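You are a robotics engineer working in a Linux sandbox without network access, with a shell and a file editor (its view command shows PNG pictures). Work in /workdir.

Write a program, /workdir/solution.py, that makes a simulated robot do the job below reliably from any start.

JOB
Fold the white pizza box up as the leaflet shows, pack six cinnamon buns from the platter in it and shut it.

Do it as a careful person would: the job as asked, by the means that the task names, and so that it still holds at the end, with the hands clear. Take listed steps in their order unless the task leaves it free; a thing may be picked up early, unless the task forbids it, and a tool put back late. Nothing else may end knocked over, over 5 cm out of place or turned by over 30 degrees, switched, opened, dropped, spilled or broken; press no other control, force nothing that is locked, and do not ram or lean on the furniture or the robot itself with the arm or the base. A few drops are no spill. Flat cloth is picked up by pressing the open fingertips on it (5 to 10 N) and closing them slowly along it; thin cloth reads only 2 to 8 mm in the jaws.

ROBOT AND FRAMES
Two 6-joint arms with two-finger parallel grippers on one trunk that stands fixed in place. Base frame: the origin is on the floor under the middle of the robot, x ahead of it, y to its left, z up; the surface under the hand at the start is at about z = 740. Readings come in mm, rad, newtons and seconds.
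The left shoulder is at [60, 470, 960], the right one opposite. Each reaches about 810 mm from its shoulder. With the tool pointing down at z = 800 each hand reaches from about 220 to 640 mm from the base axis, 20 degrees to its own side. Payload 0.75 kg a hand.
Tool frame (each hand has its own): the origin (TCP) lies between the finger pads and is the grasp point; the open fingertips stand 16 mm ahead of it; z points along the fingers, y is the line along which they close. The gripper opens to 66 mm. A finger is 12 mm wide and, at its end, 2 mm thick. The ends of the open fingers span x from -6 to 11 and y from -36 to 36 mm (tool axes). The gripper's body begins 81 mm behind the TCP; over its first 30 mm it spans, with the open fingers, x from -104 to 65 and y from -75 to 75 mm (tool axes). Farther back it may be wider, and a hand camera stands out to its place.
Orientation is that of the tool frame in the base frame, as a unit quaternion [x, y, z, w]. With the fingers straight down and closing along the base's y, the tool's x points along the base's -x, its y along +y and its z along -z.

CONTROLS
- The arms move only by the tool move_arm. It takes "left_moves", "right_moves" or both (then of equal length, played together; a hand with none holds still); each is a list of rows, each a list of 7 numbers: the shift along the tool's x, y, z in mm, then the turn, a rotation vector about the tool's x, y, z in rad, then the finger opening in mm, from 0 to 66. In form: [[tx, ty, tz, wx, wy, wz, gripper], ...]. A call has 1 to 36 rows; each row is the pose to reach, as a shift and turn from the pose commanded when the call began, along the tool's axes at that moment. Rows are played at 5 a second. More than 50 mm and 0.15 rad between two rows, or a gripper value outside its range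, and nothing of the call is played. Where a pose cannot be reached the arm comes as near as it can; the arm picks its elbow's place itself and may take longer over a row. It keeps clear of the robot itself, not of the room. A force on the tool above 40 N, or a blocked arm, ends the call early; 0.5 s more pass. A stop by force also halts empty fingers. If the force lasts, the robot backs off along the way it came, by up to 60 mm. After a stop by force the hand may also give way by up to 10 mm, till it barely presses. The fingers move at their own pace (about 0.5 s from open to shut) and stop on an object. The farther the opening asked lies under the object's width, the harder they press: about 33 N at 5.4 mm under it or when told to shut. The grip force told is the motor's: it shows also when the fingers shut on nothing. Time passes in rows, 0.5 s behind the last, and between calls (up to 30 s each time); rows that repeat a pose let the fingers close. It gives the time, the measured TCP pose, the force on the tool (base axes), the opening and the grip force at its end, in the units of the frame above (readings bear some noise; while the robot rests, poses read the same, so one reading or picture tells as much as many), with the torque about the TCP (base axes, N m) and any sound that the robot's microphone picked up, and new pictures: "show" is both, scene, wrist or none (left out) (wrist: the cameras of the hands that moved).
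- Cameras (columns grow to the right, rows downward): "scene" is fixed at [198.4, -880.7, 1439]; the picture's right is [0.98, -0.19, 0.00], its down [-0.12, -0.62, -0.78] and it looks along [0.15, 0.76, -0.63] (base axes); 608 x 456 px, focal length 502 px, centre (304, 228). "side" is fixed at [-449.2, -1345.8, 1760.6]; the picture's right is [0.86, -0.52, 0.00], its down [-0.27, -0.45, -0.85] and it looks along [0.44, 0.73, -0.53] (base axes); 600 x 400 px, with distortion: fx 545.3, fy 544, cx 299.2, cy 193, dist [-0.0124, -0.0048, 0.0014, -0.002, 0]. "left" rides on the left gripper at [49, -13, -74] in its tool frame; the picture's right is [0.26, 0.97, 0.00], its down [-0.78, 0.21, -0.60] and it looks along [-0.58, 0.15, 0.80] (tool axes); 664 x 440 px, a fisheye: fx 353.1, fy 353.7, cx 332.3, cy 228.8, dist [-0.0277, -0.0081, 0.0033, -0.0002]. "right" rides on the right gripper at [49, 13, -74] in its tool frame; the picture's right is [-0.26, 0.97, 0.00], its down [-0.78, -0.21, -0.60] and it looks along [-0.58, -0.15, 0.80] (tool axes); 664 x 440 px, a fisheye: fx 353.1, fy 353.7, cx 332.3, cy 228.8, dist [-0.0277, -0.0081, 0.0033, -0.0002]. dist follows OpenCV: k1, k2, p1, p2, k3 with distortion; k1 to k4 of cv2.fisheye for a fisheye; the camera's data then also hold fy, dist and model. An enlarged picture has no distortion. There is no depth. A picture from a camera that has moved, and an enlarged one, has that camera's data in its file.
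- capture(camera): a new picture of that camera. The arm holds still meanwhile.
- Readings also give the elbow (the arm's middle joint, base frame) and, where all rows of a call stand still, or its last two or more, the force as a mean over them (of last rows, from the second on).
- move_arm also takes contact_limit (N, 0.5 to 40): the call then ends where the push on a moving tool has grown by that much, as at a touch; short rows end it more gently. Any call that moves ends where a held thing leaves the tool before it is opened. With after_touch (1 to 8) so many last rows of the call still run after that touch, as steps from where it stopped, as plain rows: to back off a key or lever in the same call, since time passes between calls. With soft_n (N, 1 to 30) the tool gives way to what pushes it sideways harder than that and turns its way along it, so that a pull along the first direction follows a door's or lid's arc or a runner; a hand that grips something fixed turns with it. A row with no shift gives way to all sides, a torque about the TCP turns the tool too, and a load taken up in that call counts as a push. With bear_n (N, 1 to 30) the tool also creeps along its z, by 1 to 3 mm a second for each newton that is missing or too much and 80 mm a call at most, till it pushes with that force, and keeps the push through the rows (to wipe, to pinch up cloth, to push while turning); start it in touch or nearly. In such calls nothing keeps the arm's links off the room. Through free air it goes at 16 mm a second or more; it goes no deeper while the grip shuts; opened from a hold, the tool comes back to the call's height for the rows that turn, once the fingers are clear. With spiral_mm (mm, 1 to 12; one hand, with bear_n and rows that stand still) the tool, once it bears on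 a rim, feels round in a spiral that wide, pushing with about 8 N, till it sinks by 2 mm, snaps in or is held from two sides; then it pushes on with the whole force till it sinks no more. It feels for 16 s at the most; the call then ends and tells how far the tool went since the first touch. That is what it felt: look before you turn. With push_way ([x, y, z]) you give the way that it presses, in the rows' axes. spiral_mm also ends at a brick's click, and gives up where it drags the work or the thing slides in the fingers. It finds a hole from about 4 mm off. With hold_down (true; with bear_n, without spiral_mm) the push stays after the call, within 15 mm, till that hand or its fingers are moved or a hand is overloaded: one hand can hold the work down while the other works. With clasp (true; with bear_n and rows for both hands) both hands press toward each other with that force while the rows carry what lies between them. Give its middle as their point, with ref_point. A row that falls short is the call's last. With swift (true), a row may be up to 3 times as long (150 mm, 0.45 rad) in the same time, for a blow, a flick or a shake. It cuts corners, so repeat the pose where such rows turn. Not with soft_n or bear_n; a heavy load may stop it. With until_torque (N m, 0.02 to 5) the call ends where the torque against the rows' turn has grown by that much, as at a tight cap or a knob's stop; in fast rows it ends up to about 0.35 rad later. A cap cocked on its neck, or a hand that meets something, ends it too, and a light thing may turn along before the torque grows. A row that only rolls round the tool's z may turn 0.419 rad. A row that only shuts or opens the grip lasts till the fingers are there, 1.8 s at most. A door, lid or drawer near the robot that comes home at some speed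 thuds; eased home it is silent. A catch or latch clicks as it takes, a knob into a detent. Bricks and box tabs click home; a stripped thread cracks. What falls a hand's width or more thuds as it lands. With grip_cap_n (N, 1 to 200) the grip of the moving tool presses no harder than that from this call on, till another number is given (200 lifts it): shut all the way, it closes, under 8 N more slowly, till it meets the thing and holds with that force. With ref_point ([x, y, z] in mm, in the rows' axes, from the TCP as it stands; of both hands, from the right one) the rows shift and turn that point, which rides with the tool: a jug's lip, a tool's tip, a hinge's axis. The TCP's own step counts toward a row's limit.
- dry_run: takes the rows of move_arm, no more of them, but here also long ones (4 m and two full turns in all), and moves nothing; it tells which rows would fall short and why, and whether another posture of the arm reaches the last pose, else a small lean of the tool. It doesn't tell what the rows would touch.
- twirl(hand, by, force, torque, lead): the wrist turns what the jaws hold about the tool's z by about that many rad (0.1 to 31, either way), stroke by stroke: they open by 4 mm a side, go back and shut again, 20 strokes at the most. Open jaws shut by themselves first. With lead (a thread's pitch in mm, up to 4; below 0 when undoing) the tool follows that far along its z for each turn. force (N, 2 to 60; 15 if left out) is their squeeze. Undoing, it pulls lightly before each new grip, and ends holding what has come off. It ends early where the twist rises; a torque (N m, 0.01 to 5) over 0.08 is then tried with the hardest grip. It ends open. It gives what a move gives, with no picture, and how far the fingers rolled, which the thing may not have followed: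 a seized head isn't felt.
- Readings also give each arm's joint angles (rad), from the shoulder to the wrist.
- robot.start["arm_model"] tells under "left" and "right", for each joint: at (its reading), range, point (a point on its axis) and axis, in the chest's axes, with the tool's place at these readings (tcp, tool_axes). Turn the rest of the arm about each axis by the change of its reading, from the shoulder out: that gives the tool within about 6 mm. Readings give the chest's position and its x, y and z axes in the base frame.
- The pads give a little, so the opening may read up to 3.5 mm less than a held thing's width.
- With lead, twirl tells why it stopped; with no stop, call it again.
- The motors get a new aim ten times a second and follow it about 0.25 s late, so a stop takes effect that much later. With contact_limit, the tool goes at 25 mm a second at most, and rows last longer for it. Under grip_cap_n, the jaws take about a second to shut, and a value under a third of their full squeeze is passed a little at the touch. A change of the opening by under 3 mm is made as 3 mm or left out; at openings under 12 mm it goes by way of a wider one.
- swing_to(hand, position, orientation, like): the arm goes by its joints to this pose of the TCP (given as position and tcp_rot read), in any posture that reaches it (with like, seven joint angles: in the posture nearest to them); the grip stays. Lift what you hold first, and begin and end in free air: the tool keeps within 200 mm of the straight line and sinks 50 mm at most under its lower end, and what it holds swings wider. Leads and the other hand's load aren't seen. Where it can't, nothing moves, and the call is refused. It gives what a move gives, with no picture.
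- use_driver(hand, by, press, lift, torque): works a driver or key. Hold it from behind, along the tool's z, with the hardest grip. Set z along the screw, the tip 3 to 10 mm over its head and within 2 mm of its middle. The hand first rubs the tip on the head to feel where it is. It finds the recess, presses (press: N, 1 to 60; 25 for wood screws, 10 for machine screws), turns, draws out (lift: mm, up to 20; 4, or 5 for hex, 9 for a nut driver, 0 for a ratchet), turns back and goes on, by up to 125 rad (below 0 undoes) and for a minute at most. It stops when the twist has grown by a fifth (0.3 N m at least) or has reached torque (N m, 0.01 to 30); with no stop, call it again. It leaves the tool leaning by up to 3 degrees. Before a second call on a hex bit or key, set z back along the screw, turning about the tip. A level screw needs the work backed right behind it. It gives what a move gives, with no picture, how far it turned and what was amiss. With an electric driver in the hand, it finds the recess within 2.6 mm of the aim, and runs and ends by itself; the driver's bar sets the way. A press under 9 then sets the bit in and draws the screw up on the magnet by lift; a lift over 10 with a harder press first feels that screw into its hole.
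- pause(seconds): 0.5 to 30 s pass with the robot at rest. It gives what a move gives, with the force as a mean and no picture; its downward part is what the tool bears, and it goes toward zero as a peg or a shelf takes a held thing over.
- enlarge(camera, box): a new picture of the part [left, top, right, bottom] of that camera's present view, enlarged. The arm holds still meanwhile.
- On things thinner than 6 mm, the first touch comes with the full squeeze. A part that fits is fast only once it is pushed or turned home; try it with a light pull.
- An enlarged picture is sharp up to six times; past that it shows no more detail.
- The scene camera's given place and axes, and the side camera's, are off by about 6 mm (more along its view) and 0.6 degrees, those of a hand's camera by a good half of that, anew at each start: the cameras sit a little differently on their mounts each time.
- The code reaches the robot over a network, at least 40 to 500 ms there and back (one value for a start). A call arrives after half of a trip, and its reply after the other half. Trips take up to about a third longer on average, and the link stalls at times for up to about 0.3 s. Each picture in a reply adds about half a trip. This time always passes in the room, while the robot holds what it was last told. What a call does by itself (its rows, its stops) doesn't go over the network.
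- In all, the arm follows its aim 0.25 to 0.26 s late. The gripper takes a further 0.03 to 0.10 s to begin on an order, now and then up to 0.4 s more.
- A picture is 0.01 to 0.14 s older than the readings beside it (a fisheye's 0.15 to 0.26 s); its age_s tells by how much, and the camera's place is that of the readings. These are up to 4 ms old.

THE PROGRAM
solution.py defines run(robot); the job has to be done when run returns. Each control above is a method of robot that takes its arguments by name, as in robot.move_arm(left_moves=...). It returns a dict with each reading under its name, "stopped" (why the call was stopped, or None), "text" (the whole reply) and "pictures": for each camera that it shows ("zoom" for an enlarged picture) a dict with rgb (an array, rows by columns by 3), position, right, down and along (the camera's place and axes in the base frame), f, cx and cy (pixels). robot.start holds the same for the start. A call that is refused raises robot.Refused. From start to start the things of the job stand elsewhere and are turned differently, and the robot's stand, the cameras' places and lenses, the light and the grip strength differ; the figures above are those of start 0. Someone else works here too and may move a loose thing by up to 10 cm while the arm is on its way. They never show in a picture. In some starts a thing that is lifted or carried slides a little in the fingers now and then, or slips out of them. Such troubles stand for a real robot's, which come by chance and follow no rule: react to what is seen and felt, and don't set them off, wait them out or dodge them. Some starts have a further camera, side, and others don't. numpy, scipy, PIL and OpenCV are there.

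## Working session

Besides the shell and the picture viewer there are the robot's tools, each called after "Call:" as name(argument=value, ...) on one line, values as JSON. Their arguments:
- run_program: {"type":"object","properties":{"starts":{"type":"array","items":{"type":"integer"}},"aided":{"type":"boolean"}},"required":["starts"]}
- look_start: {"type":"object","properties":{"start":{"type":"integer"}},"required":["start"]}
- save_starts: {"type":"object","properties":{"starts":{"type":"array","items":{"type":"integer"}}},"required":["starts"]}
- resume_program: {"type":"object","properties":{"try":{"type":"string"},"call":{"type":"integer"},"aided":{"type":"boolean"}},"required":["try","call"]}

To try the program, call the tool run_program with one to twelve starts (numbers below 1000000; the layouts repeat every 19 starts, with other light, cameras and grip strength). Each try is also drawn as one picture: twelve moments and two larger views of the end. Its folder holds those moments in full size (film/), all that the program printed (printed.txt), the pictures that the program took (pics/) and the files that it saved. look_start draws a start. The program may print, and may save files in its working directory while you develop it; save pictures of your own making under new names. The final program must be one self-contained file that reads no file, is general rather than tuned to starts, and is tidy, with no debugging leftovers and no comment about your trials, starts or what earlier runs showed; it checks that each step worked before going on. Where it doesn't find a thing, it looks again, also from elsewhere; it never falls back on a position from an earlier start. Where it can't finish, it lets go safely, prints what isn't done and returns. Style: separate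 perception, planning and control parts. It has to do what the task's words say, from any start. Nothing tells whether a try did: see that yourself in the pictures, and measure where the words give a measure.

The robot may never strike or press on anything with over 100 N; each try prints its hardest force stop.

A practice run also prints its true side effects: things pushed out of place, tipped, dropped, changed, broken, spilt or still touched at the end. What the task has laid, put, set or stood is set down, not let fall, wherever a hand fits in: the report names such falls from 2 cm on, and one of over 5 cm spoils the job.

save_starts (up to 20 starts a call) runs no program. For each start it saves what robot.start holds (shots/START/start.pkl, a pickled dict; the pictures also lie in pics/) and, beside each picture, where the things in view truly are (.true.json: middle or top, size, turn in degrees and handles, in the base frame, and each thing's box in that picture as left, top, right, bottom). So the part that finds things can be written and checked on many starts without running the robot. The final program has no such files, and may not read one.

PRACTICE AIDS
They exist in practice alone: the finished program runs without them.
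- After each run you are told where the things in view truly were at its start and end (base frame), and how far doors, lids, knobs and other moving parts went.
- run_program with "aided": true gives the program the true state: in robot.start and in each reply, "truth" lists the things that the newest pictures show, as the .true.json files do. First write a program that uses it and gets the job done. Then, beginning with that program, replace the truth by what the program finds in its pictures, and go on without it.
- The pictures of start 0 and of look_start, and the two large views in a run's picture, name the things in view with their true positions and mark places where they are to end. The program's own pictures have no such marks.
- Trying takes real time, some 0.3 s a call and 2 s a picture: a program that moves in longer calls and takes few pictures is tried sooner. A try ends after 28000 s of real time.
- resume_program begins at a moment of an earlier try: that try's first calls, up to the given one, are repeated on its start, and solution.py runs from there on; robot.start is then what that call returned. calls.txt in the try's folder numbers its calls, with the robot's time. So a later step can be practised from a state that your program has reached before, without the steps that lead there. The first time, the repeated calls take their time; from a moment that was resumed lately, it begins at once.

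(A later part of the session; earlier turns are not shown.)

```bash
cd /workdir && ls && ls dev && ls runs | tail -20 && cat dev/x_sabotage.py && cat dev/harness_solution.py && wc -l src/*.py
```

```text
dev
pics
runs
shots
solution.py
src
start0
G
L
M
S
__pycache__
arm0.py
build.py
cal0.pkl
cal0.py
cal1.py
cal2.py
ck
ed.py
exp.py
final.py
final_086.py
final_088.py
final_092.py
final_093.py
final_108.py
fing.py
h.py
harness_solution.py
kin0.py
lib0.py
mont.py
obs.pkl
outline.py
rect.py
rect_raw.png
revive.py
sag0.py
sag1.py
sag2.py
sag3.py
sag4.py
sol_exp1.py
sol_harness.py
t_bun.py
t_cal.py
t_edge.py
t_find.py
t_look.py
t_obs.py
t_pack.py
t_plan.py
t_shut.py
t_white.py
tip0.py
tip1.py
top.py
v.py
vb.py
vis0.py
vv.py
x.py
x_peek81.py
x_roll.py
x_sabotage.py
x_shut81.py
y.py
100_start81
101_start81
102_start81
103_start81
104_start81
105_start81
106_start81
107_start81
108_start200
108_start201
108_start202
108_start203
108_start204
108_start205
108_start206
108_start207
108_start208
108_start209
108_start210
108_start211
import sys; sys.path.insert(0,'/workdir/dev')
from h import *
spy()
def run(robot):
    k=int(round(10*(robot.start['left_position'][0]+robot.start['right_position'][1]+robot.start['left_position'][2])))%4
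    sabotage([['swing'],['bend'],['go'],['press']][k])
    whole(robot)
import sys; sys.path.insert(0,'/workdir/dev')
from h import *
spy()
def run(robot): whole(robot)
   326 src/a_geometry.py
   442 src/b_perception.py
   451 src/c_planning.py
   614 src/d_control.py
   474 src/e_job.py
  2307 total
```

```bash
cd /workdir && cat dev/h.py
```

```text
"""dev harness: logging proxy + checkpoints around final.py"""
import sys,pickle,time,traceback,os
sys.path.insert(0,'/workdir/dev')
import final
from final import *
np.set_printoptions(suppress=True,precision=1,linewidth=170)
LOG=open('log.txt','w')
def log(*a): print(*a,file=LOG,flush=True)
def short(n): return ''.join(w[0] for w in n.split())
def angles(r):
    o=[]
    for t in r.get('truth') or []:
        n=t['name']
        if n=='white pizza box': o.append('[%.0f %.0f %.0f %.0f t%s]'%(*t['centre'],(t['yaw']%360)-180,t['tilt']))
        elif 'now' in t and abs(t['now'])>1.5: o.append('%s %.0f'%(short(n[16:]),t['now']))
    return ' '.join(o[:1]+sorted(o[1:]))
def show(b): return None if b is None else '[%.1f %.1f %.1f] '%(b.x,b.y,b.yaw)+' '.join(sorted('%s %.0f'%(short(n),a) for n,a in b.angles.items() if abs(a)>1.5))
class Proxy:
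    verbose=False
    def __init__(s,robot,n=0):
        Proxy.me=s;s._r=robot;s.n=n;s.start=robot.start;s.Refused=robot.Refused;s.last=robot.start;s.known={};s.note(robot.start)
    def note(s,r):
        s.last=r; s.t=r.get('t',getattr(s,'t',0))
        for t in r.get('truth') or []:
            if t['name']=='white pizza box': s.known['box']=t
            elif 'now' in t: s.known[t['name'][16:]]=t['now']
    def truth(s):
        t=s.known['box']; return Box(t['centre'][0],t['centre'][1],t['yaw']%360-180,{h:s.known.get(h,0.) for h in HINGES})
    def __getattr__(s,k):
        f=getattr(s._r,k)
        def g(**kw):
            s.n+=1; r=f(**kw); s.note(r)
            snd=[l for l in r['text'].split('\n') if 'ound' in l or 'heard' in l]
            oor=[str(x)+':'+str(r[x])[:160] for x in r if 'reach' in x]
            if oor: log('  OOR',s.n,*oor)
            if k=='move_arm' and (s.verbose or r['stopped'] or snd):
                h='left' if 'left_moves' in kw else 'right'
                log('  .',s.n,h[0],'t%.0f'%r['t'],'F%.0f,%.0f,%.0f'%tuple(r[h+'_force']),'g',r[h+'_finger_gap'],r[h+'_grasp_force'],(r['stopped'] or '')[:100],snd or '',angles(r))
            return r
        return g
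def tips(A):
    T=A.pose;g=A.gap/2
    return 'h%.1f,%.1f'%tuple((T@[TIP_X,y,16,1])[2]-740 for y in (-g,g))
def st(A,tag=''):
    r=A.reading; log(tag,A.side[0],'t%.0f'%r['t'],'e%.0f,%.0f,%.0f'%tuple(A.pose[:3,3]-A.goal[:3,3]),'F%.0f,%.0f,%.0f'%tuple(r[A.side+'_force']),'g',A.gap,r[A.side+'_grasp_force'],angles(r))
SC={}
def zoom(robot,X,half=110,cam='scene'):
    if cam not in SC: SC[cam]=robot.capture(camera=cam)['pictures'][cam]
    p=SC[cam]
    d=np.array(X)-p['position']; z=d@p['along']; q=np.array([p['f']*(d@p['right'])/z+p['cx'],p['f']*(d@p['down'])/z+p['cy']]); w=half*p['f']/z
    H,W=p['rgb'].shape[:2]; q=np.clip(q,[w,w*.75],[W-w,H-w*.75])
    r=robot.enlarge(camera=cam,box=[int(q[0]-w),int(q[1]-w*.75),int(q[0]+w),int(q[1]+w*.75)]); log('   zoom',angles(r)); return r
class P(pickle.Pickler):
    def persistent_id(s,o): return 'robot' if isinstance(o,Proxy) else None
def stages(robot,init,L,stop=None):
    t=robot.start.get('t',0); robot=Proxy(robot)
    key=lambda r:'/workdir/dev/ck/%.1f_%.1f_%.1f.pkl'%(r['t'],r['right_position'][0],r['left_position'][0])
    if t>0.5:
        import glob; num=lambda f:np.array(f.split('/')[-1][:-4].split('_'),float); f=min(glob.glob('/workdir/dev/ck/*_*.pkl'),key=lambda f:abs(num(f)-num(key(robot.start)))@[3,1,1])
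        u=pickle.Unpickler(open(f,'rb')); u.persistent_load=lambda _:robot
        J,robot.n,robot.known,last=u.load(); [setattr(A,'unsure',getattr(A,'unsure',False)) for A in (J.left,J.right)]; i=[n for n,_ in L].index({'square':'fw'}.get(last,last))+1
    else: J=init(robot); i=0
    for name,f in L[i:]:
        log('==',name); t0=time.time()
        try: f(J)
        except Exception:
            log(''.join(traceback.format_exc().splitlines(True)[-7:])); zoom(robot,robot.truth().frame[:3,3],220); return
        r=robot.pause(seconds=0.5)
        P(open(key(r),'wb')).dump((J,robot.n,robot.known,name)); log('CKPT',name,'call',robot.n,'t%.0f'%r['t'],'real %.0f'%(time.time()-t0),angles(r))
        if name==stop: break
def spy():
    """log what the job sees beside the truth"""
    def wrap(cls,name,after=None,before=None):
        f=getattr(cls,name)
        def g(*a,**k):
            if before: before(*a,**k)
            r=f(*a,**k)
            if after: after(r,*a,**k)
            return r
        setattr(cls,name,g)
    def looked(r,J,arm,*a,**k):
        T=J.robot.truth(); b=J.box; seen={t['name'][16:] for t in J.robot.last.get('truth') or []}
        d=' '.join('%s %.0f/%.0f'%(short(n),b.angles[n],T.angles[n]) for n in HINGES if n in seen and (abs(b.angles[n]-T.angles[n])>3.5 or (a and n in a[0])))
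        if not a and max(abs(b.x-T.x),abs(b.y-T.y))<6 and all(abs(b.angles[n]-T.angles[n])<7 for n in HINGES if n in seen): return
        log('look',J.robot.n,arm.side[0],'t%.0f'%J.robot.t,'[%.0f %.0f %.0f] d%.0f,%.0f,%.0f'%(T.x,T.y,T.yaw,b.x-T.x,b.y-T.y,b.yaw-T.yaw),'z%.1f a%.1f,%.1f'%(J.frame[2,3]-740,*np.degrees(J.frame[2,:2])),d)
    wrap(Job,'look',looked)
    def tb(r,pictures,box,*a):
        R=Proxy.me; f='look%04d.pkl'%R.n
        if r is None: log('   LOST',R.n)
        if not os.path.exists(f): pickle.dump(([(p.data,p.place,p.fingers) for p in pictures],box,a,R.truth()),open(f,'wb'))
    wrap(final,'track_box',tb)
    def lk(r,pictures,guesses):
        R=Proxy.me; T=R.truth(); pickle.dump(([(p.data,p.place,p.fingers) for p in pictures],guesses,T),open('lid%04d.pkl'%R.n,'wb'))
        log('likeliest',R.n,'d%.0f,%.0f'%(r.x-T.x,r.y-T.y),*['%.0f/%.0f'%(r.angles[n],T.angles[n]) for n in ('back wall','lid','lid flap')])
    wrap(final,'likeliest',lk)
    def pic(r,s,data,place=None,fingers=()): s.data=data; s.fingers=fingers
    wrap(Picture,'__init__',pic)
    wrap(final,'drag',before=lambda arm,f,sh:log('drag',sh))
    wrap(final,'slide_by_side',before=lambda arm,side,f,g:log('slide',side,g[:2,3],'%.0f'%np.degrees(np.arctan2(g[1,0],g[0,0]))))
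    wrap(final,'touch_down',lambda r,arm,*a,**k:log('   down','e%.1f,%.1f,%.1f'%tuple(arm.pose[:3,3]-arm.goal[:3,3]),'F%.0f'%arm.reading[arm.side+'_force'][2],tips(arm)))
    wrap(Pinch,'let_go',before=lambda s:log('   top tilt %.0f g %.0f'%(s.tilt,s.arm.gap),' '.join('%s %.0f'%(short(n),s.arm.robot.known.get(n,-99)) for n in [s.crease.name])))
    rh=Arm.rest_here
    def rest(s):
        if hasattr(s,'aim') and s.error()>8: log('   rezero',s.side[0],'%.0f,%.0f,%.0f'%tuple(s.pose[:3,3]-s.goal[:3,3]))
        rh(s)
    Arm.rest_here=rest
    pl=Arm.play
    def play(s,poses,grips=None,push=(0,0,0),**k):
        pl(s,poses,grips,push,**k)
        if np.shape(push)==(7,3): st(s,'   pressed')
    Arm.play=play
    def tbuns(J): return np.reshape([t['centre']+[t['tilt']] for t in J.robot.last.get('truth') or [] if t['name']=='cinnamon bun'],(-1,4))
    def buns(r,J,picture):
        T=tbuns(J); o=[]
        for b in r:
            d=T[:,:2]-b[:2]; k=np.linalg.norm(d,axis=1).argmin() if len(T) else None
            o.append('?%.0f,%.0f'%tuple(b[:2]) if k is None or np.linalg.norm(d[k])>20 else '%.0f,%.0f'%tuple(-d[k]))
        o=['%d/%d'%(len(r),len(T))]+[x for x in o if x[0]=='?' or np.hypot(*map(float,x.split(',')))>8]+['TILT%.0f,%.0f,%.0f,t%.0f'%tuple(t) for t in T if t[3]>5]
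        if len(o)>1: log('  buns',J.robot.n,'t%.0f'%J.robot.t,*o)
        pickle.dump((picture.data,picture.place,picture.fingers,T),open('buns%03d.pkl'%J.robot.n,'wb'))
    wrap(Job,'buns_in',buns)
    wrap(final,'move_bun',lambda r,arm,*a:st(arm,'  moved %s'%r))
    wrap(final,'holds_bun',lambda r,arm:st(arm,'  grip'))
    wrap(Job,'packed_buns',lambda r,*a:log('packed',*['%.0f,%.0f'%tuple(b) for b in r]))
    def gripping(s,o,**k):
        if k.get('grip_cap_n')==BUN_GRIP:
            T=np.reshape([t['centre'] for t in s.robot.last.get('truth') or [] if t['name']=='cinnamon bun'],(-1,3)); c=carry(s.pose,Packing.HELD)
            st(s,'  at bun '+('d%.0f,%.0f,%.0f'%tuple(c-T[np.linalg.norm(T-c,axis=1).argmin()]) if len(T) else ''))
    wrap(Arm,'grip',before=gripping)
    wrap(Shutting,'bend_flap',before=lambda s,*a:st(s.right,'  backstop uvh %.0f,%.0f,%.0f'%tuple(s.right.tips_in(s.right_frame,-1))))
    wrap(Job,'retire',before=lambda J:log('RETIRE'))
    for cls,names in ((WallLock,('stand_up','roll','steady','seat')),(Shutting,('swing_over','bend_flap','tuck','press_home'))):
        for n in names: wrap(cls,n,lambda r,s,*a,n=n:st(s.left,'  %s %s'%(n,r)))
    def pressed(r,s,tool,forces=0):
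        T=s.right.robot.truth(); log('    press',forces,'e%.0f,%.0f,%.0f'%tuple(s.right.pose[:3,3]-tool[:3,3]),'uvh %.0f,%.0f,%.1f'%tuple(s.right.tips_in(T.frame)),'F%.0f'%s.right.reading['right_force'][2],'L%.0f,%.0f'%tuple(s.left.tips_in(T.frame)[1:]),'g',s.left.gap,'wt %.0f iw %.0f'%(T.angles['wall top'],T.angles['inner wall']))
    wrap(WallLock,'press',lambda r,s,tool,f:f<=16 and pressed(r,s,tool,f)); wrap(WallLock,'press_hard',pressed)
    wrap(Job,'close_in_on',lambda r,J,b,*a:r is None and log('  bun gone',b))
    tr=Arm.travel
    def travel(s,*a,**k):
        tr(s,*a,**k)
        if np.linalg.norm(s.pose[:3,3]-s.goal[:3,3])>8: log('   miss',s.side[0],'%.0f,%.0f,%.0f'%tuple(s.pose[:3,3]-s.goal[:3,3]))
    Arm.travel=travel
    wrap(Job,'is_shut',lambda r,J:log('is_shut',r,'%.0f+%.0f'%(J.box.angles['back wall'],J.box.angles['lid']),angles(J.robot.last)))
    wrap(final,'raise_lid',lambda r,arm,*a:st(arm,'  raised'))
    wrap(final,'calibrate',lambda r,arms,*a:log('cal',show(r[0]),r[1],*[np.degrees(A.offsets) for A in arms]))

NAMES='survey clear sides ears roll fw lock bears wings flap lid pack shut'.split()
def whole(robot,stop=None,pre={}):
    def one(J,k):
        if NAMES[k] in pre: pre[NAMES[k]](J)
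        J.persist(J.steps()[k][1])
    stages(robot,Job,[(n,lambda J,k=k:one(J,k)) for k,n in enumerate(NAMES)]+[('end',Job.retire)],stop)

def revived(robot,run,angles={}):
    """a Job at a resumed moment of an unaided try"""
    robot=Proxy(robot); J=Job(robot); cal,J.room=pickle.load(open('/workdir/dev/ck/cal%s.pkl'%run,'rb'))
    st0=pickle.load(open('/workdir/shots/%s/start.pkl'%run.split('start')[1],'rb'))
    for A in (J.left,J.right):
        A.given_mount=np.linalg.inv(pose(st0[A.side+'_position'],Rotation.from_quat(st0[A.side+'_tcp_rot']).as_matrix()))@given_place(st0['pictures'][A.side])
        A.set_calibration(*cal[A.side]); A.rest_here()
    return J

def sabotage(plan):
    """plan: one word per go at the lid: swing (abort after the swing), bend (abort after bending the flap), press (press without a tuck), go (let the flap go too early)"""
    plan=list(plan); now=[None]
    init,bend,let=Shutting.__init__,Shutting.bend_flap,Shutting.let_flap_go
    def i(s,*a):
        init(s,*a); now[0]=plan.pop(0) if plan else None; log('-- go',now[0],angles(s.left.robot.last))
    def b(s,*a):
        if now[0]=='swing': raise Stopped('sabotage')
        if now[0]=='press':
            s.lead([(60,190),(48,150),(48,110),(48,90)],58,20,finger=-1); s.press_home(); raise Stopped('sabotage')
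        r=bend(s,*a)
        if now[0]=='bend': raise Stopped('sabotage')
        return r
    def l(s,line):
        if now[0]=='go': s.lead([(49,h) for h in (88,92,96,96,96)],(33,38,44,51,58),(39,34,28,24,20),finger=-1)
        else: let(s,line)
    Shutting.__init__,Shutting.bend_flap,Shutting.let_flap_go=i,b,l
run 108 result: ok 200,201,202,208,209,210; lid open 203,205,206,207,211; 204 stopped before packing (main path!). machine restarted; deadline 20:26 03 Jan
```

```bash
cd /workdir && cat src/e_job.py
```

```text
# ======================================================================================
# The job
# ======================================================================================

BUN_VIEWS = ((-30, 300), (-75, 280), (-110, 330), (0, 420))     # yaws and heights; the fingers hide some of each view


class Job:
    def __init__(self, robot):
        self.robot, self.left, self.right = robot, Arm(robot, "left"), Arm(robot, "right")
        self.left.other, self.right.other = self.right, self.left
        self.box, self.frame, self.room = Box(0, 0, 0), None, None

    def steps(self):
        return [("find the blank", self.survey),
                ("clear the blank", self.clear_blank),
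                ("fold the sides up", lambda: self.each(self.fold, SIDES, self.poses_of(*FRONT_EARS))),
                ("turn the front ears in", lambda: self.each(self.fold_front_ear, FRONT_EARS)),
                ("crease the inner wall", lambda: self.fold(ROLL)),
                ("crease the front wall", lambda: self.fold(FRONT_WALL)),
                ("lock the front wall", self.lock_front_wall),
                ("turn the back ears in", lambda: self.each(self.fold_back_ear, BACK_EARS)),
                ("fold the lid's wings", lambda: self.each(self.fold, WINGS)),
                ("fold the lid's flap", lambda: self.fold(FLAP)),
                ("raise the back wall", self.raise_back_wall),
                ("pack the buns", self.pack),
                ("shut the lid", self.shut)]

    def persist(self, step):
        """Do a step, and begin it anew if a hand is stopped on the way."""
        for _ in range(3):
            try:
                return step()
            except Stopped as stop:
                why = stop
                self.retire()
        raise Failed(f"a hand was stopped again and again ({why})")

    def retire(self):
        """Let go, and take both hands away from the work, the higher one first."""
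        for arm in sorted((self.left, self.right), key=lambda arm: -arm.pose[2, 3]):
            with contextlib.suppress(Stopped):
                arm.grip(min(OPEN, arm.gap + 16))
                self.park(arm)

    # ---- Looking

    def park(self, arm):
        lift_clear(arm, 200)
        arm.travel(PARKED[arm.side], OPEN)

    def fixed_pictures(self):
        for camera in ("scene", "side"):
            if camera in self.robot.start["pictures"]:
                yield Picture(self.robot.capture(camera=camera)["pictures"][camera])

    def survey(self):
        """Find the blank, calibrate both arms on it, and map what else stands on the table."""
        self.park(self.left)
        for attempt in range(4):
            pictures = itertools.chain(self.fixed_pictures(), [self.right.picture()])
            self.box = max((find_blank(picture, self.box) for picture in pictures), key=lambda found: found[1])[0]
            shots = {arm: [] for arm in (self.left, self.right)}
            for arm, other in ((self.right, self.left), (self.left, self.right)):
                for view in calibration_views(arm, self.box):
                    arm.travel(view, OPEN)
                    shots[arm].append(arm.capture())
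                self.park(arm)
            shots[self.left].append(self.left.capture())
            if self.calibrate_on(shots):
                pictures = [arm.picture(*shot) for arm in shots for shot in shots[arm]]
                self.room = Room(standing_things(pictures, self.box), self.look_for_platter())
                return self.park(self.left)
        raise Failed("the flat blank was not found")

    def calibrate_on(self, shots):
        sightings = []
        for arm in shots:
            for data, joints in shots[arm]:
                picture = arm.picture(data, joints)
                covariance = sight_blank(picture, self.box)
                if covariance is not None:
                    sightings.append((arm, joints, np.linalg.inv(self.box.frame) @ picture.place, covariance))
        if any(sum(sighting[0] is arm for sighting in sightings) < 4 for arm in shots):
            return False
        fingers = {arm: sight_fingers([data for data, _ in shots[arm]], arm.given_mount, arm.gap) for arm in shots}
        self.box, misfits = calibrate(list(shots), sightings, fingers, self.box)
        self.frame = self.box.frame
        return misfits.max() < 4

    def look_for_platter(self):
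        lift_clear(self.left)
        for x, y in ((300, 130), (380, 130), (320, 240), (330, 30)):
            self.left.travel(pose([x, y, 1030], DOWN), OPEN)
            platter = find_platter(self.left.picture())
            if platter is not None:
                return platter
        raise Failed("the platter was not found")

    def hover(self, arm, spot=(0, -20, 0), yaw=None, height=290, ahead=14):
        """Bring a hand's camera over a spot of the box."""
        yaw = (90 if arm is self.right else -60) if yaw is None else yaw
        lift_clear(arm)
        arm.travel(view_pose(arm, carry(self.box.frame, spot), rot_z(yaw) @ DOWN, height, ahead), OPEN)

    def pictures(self, arm):
        """The hand's picture. The right one's comes with the left one's, if that hand is parked."""
        parked = np.linalg.norm(self.left.pose[:3, 3] - PARKED["left"][:3, 3]) < 20
        return [arm.picture()] + ([self.left.picture()] if arm is self.right and parked else [])

    def look(self, arm, worked=()):
        """Bring the box up to date from where the hand is, or else from farther off. Returns the hand's picture."""
        pictures = self.pictures(arm)
        found = track_box(pictures, self.box, worked)
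        spot = self.box.moved(0, 0, 0).corners(worked or ["base"]).mean(0) * [0.7, 0.7, 0]
        for share, yaw, height in ((1, None, 320), (0, None, 420), (1, 0, 380), (0, 40 if arm is self.right else -100, 380)):
            if found is None:
                self.hover(arm, share * spot, yaw, height, 20)
                pictures = self.pictures(arm)
                found = (track_box(pictures, self.box, worked, 40, 12)
                         or track_box(pictures, search_place(pictures, self.box, PANELS, 120, 24, 12), worked)
                         or track_box(pictures[:1], find_blank(pictures[0], self.box)[0], worked, 40, 12))
        if found is None:
            raise Failed("the box was lost from sight")
        self.box, self.frame = found
        return pictures[0]

    # ---- Placing the box

    @contextlib.contextmanager
    def working(self, arm):
        """However a move at the box ends, the hand comes clear of it."""
        with contextlib.suppress(Stopped):
            yield
        lift_clear(arm)

    def poses_of(self, *parts):
        return [(self.right, tool) for part in parts for tool in part.key_poses()]

    def make_room(self, hands, later=()):
        """Slide the box until the hands' poses are within reach and clear of everything. True if it was moved."""
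        for attempt in range(5):
            if self.room.margin(self.box, hands) > 5:
                break
            movers = [(None, DRAG)] + [(side, handle(side)) for side in ("left side", "right side")
                                       if self.box.angles[side] > 60
                                       and self.room.margin(self.box, [(self.right, handle(side))]) > -3]
            options = [(*self.room.best_place(self.box, hands, (self.right, tool), bool(side), later), side)
                       for side, tool in movers]
            goal, _, side = max(options, key=lambda option: option[1] + 3 * bool(option[2]))
            shift = np.array([goal.x - self.box.x, goal.y - self.box.y])
            if np.linalg.norm(shift) < 4 and abs(goal.yaw - self.box.yaw) < 2:
                break
            with self.working(self.right):
                if side:
                    slide_by_side(self.right, side, self.frame, goal.frame)
                else:
                    drag(self.right, self.frame, shift)
            self.box = goal
            self.hover(self.right)
            self.look(self.right)
        if self.room.margin(self.box, hands) < -12:
            raise Failed("there is no room to work on the box")
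        return attempt > 0

    # ---- Folding

    def look_at_crease(self, crease, worked=()):
        """The hand is turned as it will work, so that its own errors are the same in both."""
        arm, tool = self.right, self.frame @ crease.hand(0, 0, 0)
        lift_clear(arm)
        arm.travel(view_pose(arm, tool[:3, 3], tool[:3, :3], 280, 22), OPEN)
        self.look(arm, worked)

    def fold(self, crease, later=()):
        """Work a crease until its flap stays up."""
        arm, folded_over, hovering = self.right, 0, False
        for _ in range(10):
            if crease.angle(self.box) > crease.goal - 3 * max(0, folded_over - 1):
                return
            if self.make_room(self.poses_of(crease), later) or not hovering:
                self.look_at_crease(crease)
            pinch = Pinch(arm, self.frame, crease, self.box)
            with self.working(arm):
                arm.travel(raised(pinch.hand(pinch.tilt, pinch.gap), 75), pinch.gap)
                pinch.run()
            self.look_at_crease(crease, [crease.name])
            folded_over, hovering = folded_over + pinch.folds_over, True
        raise Failed(f"the {crease.name} would not stay up")

    def fold_front_ear(self, ear, later):
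        arm = self.right
        for attempt in range(6):
            if self.box.angles[ear.name] > 74 - 2 * attempt:
                return
            if self.box.angles[ear.name] < 30 and self.box.angles[ear.side.name] < 76:
                self.fold(ear.side)
            self.make_room(self.poses_of(ear), later)
            self.hover(arm, ear.middle, 0, 230)
            self.look(arm)
            with self.working(arm):
                sweep_ear(arm, self.frame, ear)
            self.box = self.box.bent({ear.side.name: ear.SIDE_AFTER})
            self.hover(arm, ear.middle, 0, 230)
            self.look(arm, [ear.name])
        raise Failed(f"the {ear.name} would not stay in")

    def fold_back_ear(self, ear, later):
        """An ear that stays much short of square would jam the back wall."""
        for attempt in range(4):
            if self.box.angles[ear.name] > 87 - 2 * attempt:
                return
            self.make_room([(self.left, ear.HOLD)] + self.poses_of(ear), later)
            self.hover(self.right, (0, -60, 0), 0)
            self.look(self.right)
            with self.working(self.left), self.working(self.right):
                hold_down(self.left, self.frame @ ear.HOLD)
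                sweep_back_ear(self.right, self.frame, ear, 162 if attempt else 157)
            self.park(self.left)
            self.box = self.box.bent({ear.name: 92.0})
            self.hover(self.right, (0, -60, 0), 0)
            self.look(self.right, [ear.name])
        raise Failed(f"the {ear.name} would not stay in")

    def each(self, step, parts, later=()):
        """Do a step for a pair of parts, first for the one at which there is more room, here or else after a slide."""
        def room_at(part):
            hands = self.poses_of(part)
            elsewhere = self.room.best_place(self.box, hands, (self.right, DRAG), False)[0]
            return max(self.room.margin(self.box, hands), min(self.room.margin(elsewhere, hands), 15) / 3)

        first, second = sorted(parts, key=room_at, reverse=True)
        step(first, self.poses_of(second) + list(later))
        step(second, later)

    def square_sides(self):
        for side in SIDES:
            if self.box.angles[side.name] < 80:
                self.make_room([(self.right, handle(side.name))])
                self.hover(self.right)
                self.look(self.right)
                with self.working(self.right):
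                    square_side(self.right, side.name, self.frame)
                self.box = self.box.bent({side.name: max(self.box.angles[side.name], 82)})

    def roll_front_wall(self):
        """One go at the front wall, with both hands."""
        left, right = self.left, self.right
        hold_down(right, self.frame @ RollOver.HOLD, 10)
        left.travel(view_pose(left, carry(self.box.frame, [0, 110, 0]), rot_z(-70) @ DOWN, 240, 30), OPEN)
        self.look(left)
        lock, clicked = WallLock(left, right, self.frame), False
        try:
            lock.stand_up(self.box.angles["front wall"])
            lock.square_sides()
            if lock.roll():
                self.box = self.box.bent(RollOver.ROLLED)
                lock.steady()
                for shift in (0, 3, -3):
                    self.hover(right, (40, -20, 0))
                    self.look(right)
                    ridge = RollOver.on_ridge(RollOver.RIDGE + shift, left.tips_in(self.frame)[0])
                    clicked = lock.seat(self.frame @ ridge)
                    if clicked:
                        break
        finally:
            self.box = self.box.bent(LOCKED) if clicked else RollOver.sprung(self.box)
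            lock.let_go()

    def is_locked(self):
        self.hover(self.right, (0, 20, 0), None, 320, 18)
        self.look(self.right, ["front wall"])
        return abs(self.box.angles["front wall"] - 90) < 7

    def lock_front_wall(self):
        attempts = 0
        while not self.is_locked():
            attempts += 1
            if attempts > 6:
                raise Failed("the front wall would not lock")
            self.square_sides()
            self.make_room(RollOver.key_poses(self.left, self.right))
            self.hover(self.right)
            self.look(self.right)
            with self.working(self.left), self.working(self.right):
                self.roll_front_wall()
            self.park(self.left)
        self.box = self.box.bent(LOCKED)

    def look_at_lid(self):
        self.hover(self.right, (0, -150, 0), 0, 400)
        self.look(self.right, ["back wall"])

    def raise_back_wall(self):
        for _ in range(3):
            self.make_room(Lid.key_poses(self.left, self.right) + [(self.left, tool) for tool in Packing.key_poses()])
            self.hover(self.right, (0, -150, 0), 0)
            self.look(self.right)
            with self.working(self.left):
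                hold_front_wall(self.left, self.frame)
                with contextlib.suppress(Stopped):
                    raise_lid(self.right, self.frame, self.box)
                lift_clear(self.right, 260)
            self.park(self.left)
            self.box = self.box.bent(Lid.RAISED)
            self.look_at_lid()
            if self.box.angles["back wall"] > 14:
                return
            self.each(self.fold_back_ear, BACK_EARS)
        raise Failed("the back wall would not stay up")

    # ---- The buns

    def buns_in(self, picture):
        """The buns that a picture shows on the platter, on the card and on the table, as points under their middles."""
        found = []
        for floor in (PLATTER_TOP, TABLE + CARD / 2):
            buns = find_buns(picture, floor, picture.centre_on(floor), 280)
            on_platter = platter_holds(self.room.platter, buns)
            found += [[*bun, floor] for bun in buns[on_platter == (floor == PLATTER_TOP)]]
        return np.reshape(found, (-1, 3))

    def loose_buns(self, expected=1):
        """The buns on and about the platter, from as many views as it takes to see the expected number."""
        loose = np.empty((0, 3))
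        for yaw, height in BUN_VIEWS:
            lift_clear(self.left)
            self.left.travel(view_pose(self.left, self.room.platter[:3, 3], rot_z(yaw) @ DOWN, height, 22), OPEN)
            buns = self.buns_in(self.left.picture())
            loose = merge_buns(loose, buns[(buns[:, 2] == PLATTER_TOP) | ~self.box.is_near(buns, 0)])
            if len(loose) >= expected:
                break
        return loose

    def packed_buns(self, expected):
        """The (u, v) of the buns in the box, from as many views as it takes to see the expected number."""
        packed = np.empty((0, 2))
        for yaw, height in BUN_VIEWS:
            self.hover(self.left, (0, 0, 0), yaw, height, 24)
            buns = self.buns_in(self.look(self.left))
            buns = carry(np.linalg.inv(self.frame), buns)[:, :2]
            packed = merge_buns(packed, buns[np.all(abs(buns) < (HALF_WIDTH, HALF_DEPTH), 1)])
            if len(packed) >= expected:
                break
        return packed

    def close_in_on(self, bun, buns):
        """Bring the left hand's fingertips just over one of the buns, aiming anew on the way.

        Returns the grasp and its lean, or None if the bun is no longer there.
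        """
        arm = self.left
        yaw, lean = Packing.grasp(arm, bun, buns[np.any(buns != bun, 1), :2])
        lift_clear(arm)
        for distance, tolerance in ((110, 22), (40, 12)):
            arm.travel(Packing.hand(bun, yaw, lean) @ pose([0, 0, -distance]), OPEN)
            arm.settle(2, Arm.FREE_TRIM, 1)
            bun = next((seen for seen in self.buns_in(arm.picture()) if np.linalg.norm(seen - bun) < tolerance), None)
            if bun is None:
                return None
        return Packing.hand(bun, yaw, lean), lean

    def stray_buns(self):
        for yaw in (90, 20):
            self.hover(self.right, (0, 20, 0), yaw, 340)
            buns = self.buns_in(self.look(self.right))
            strays = buns[(buns[:, 2] < PLATTER_TOP) & self.box.is_near(buns, 60)]
            if len(strays):
                break
        return strays

    def clear_blank(self):
        """Put any bun that lies on the blank, or close to it, back on the platter."""
        arm = self.left
        for _ in range(6):
            strays = self.stray_buns()
            if not len(strays):
                return
            self.park(self.right)
            others = self.loose_buns(BUNS - len(strays))[:, :2]
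            spot = Packing.free_spot(self.room.platter, others)
            aimed = self.close_in_on(strays[0], strays)
            if aimed:
                with self.working(arm):
                    move_bun(arm, aimed[0], Packing.hand(spot, *Packing.grasp(arm, spot, others, [aimed[1]])))
            self.park(arm)
        raise Failed("the blank could not be cleared")

    def pack(self):
        arm, expected, smooth = self.left, 0, False
        self.park(self.right)
        for _ in range(3 * BUNS):
            packed = self.packed_buns(expected)
            if len(packed) >= BUNS:
                return
            if not smooth or len(packed) < expected:
                with contextlib.suppress(Failed):
                    self.room.set_platter(self.look_for_platter())
            loose = self.loose_buns()
            if not len(loose):
                raise Failed(f"only {len(packed)} buns were found")
            aimed = self.close_in_on(Packing.first_bun(arm, loose), loose)
            expected, smooth = len(packed) + bool(aimed), bool(aimed)
            if aimed:
                with self.working(arm):
                    move_bun(arm, aimed[0], Packing.next_place(arm, self.frame, packed, aimed[1]))
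        raise Failed("the buns would not go into the box")

    # ---- Shutting

    def face_front_wall(self, yaw=-95, lean=12):
        """Bring the left hand's camera before the box, where the lid is never in its way."""
        lift_clear(self.left)
        self.left.travel(view_pose(self.left, self.box.frame[:3, 3], rot_x(-lean) @ rot_z(yaw) @ DOWN, 300, 22), OPEN)

    def is_shut(self):
        for view in ((-100, 20), (-80, 5)):
            self.face_front_wall(*view)
            self.left.wait(3)
            picture = self.left.picture()
            found = track_box([picture], self.box.bent(Lid.SHUT), ["lid"])
            if found and not self.box.is_near(self.buns_in(picture), 0).any():
                self.box = found[0]
                return lid_is_down(picture, *found)
        return False

    def first_frames(self):
        """The frames in which the left and the right hand will meet the box."""
        self.face_front_wall()
        self.look(self.left, ["back wall"])
        left_frame = self.frame
        self.look_at_lid()
        return left_frame, self.frame

    def frames_anew(self):
        """The same after a go that has failed: the lid may stand anyhow, and the box may have slid."""
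        self.park(self.left)
        self.hover(self.right, (0, -40, 0), None, 380)
        self.box = likeliest(self.pictures(self.right), [self.box.bent(state) for state in Lid.OPEN_STATES])
        self.look(self.right)
        if self.box.angles["back wall"] < 14:
            self.raise_back_wall()
        box, right_frame = self.box, self.frame
        self.park(self.right)
        self.face_front_wall()
        self.look(self.left)
        self.box = box
        return self.frame, right_frame

    def shut(self):
        for attempt in range(5):
            shutting = Shutting(self.left, self.right, *(self.frames_anew() if attempt else self.first_frames()))
            with self.working(self.left):
                with contextlib.suppress(Stopped):
                    if self.box.lid_is_low or shutting.tuck(self.box):
                        shutting.press_home()
                lift_clear(self.right, 260)
            if self.is_shut():
                return
        raise Failed("the lid would not stay shut")


def run(robot):
    job = Job(robot)
    steps = job.steps()
    try:
        while steps:
            job.persist(steps[0][1])
            print("Done:", steps.pop(0)[0])
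    except (Failed, robot.Refused) as why:
        print(f"Not done: {', '.join(name for name, _ in steps)}; {why}")
    job.retire()
```

```bash
cd /workdir && ls runs/108_start204 runs/108_start203 && cat runs/108_start204/printed.txt | tail -20; tail -30 runs/108_start204/calls.txt; ls shots | head -50
```

```text
runs/108_start203:

runs/108_start204:
0
1
10
11
12
13
14
15
16
17
18
2
203
205
206
207
211
3
4
5
6
7
8
81
9cat: runs/108_start204/printed.txt: No such file or directory
tail: cannot open 'runs/108_start204/calls.txt' for reading: No such file or directory
```

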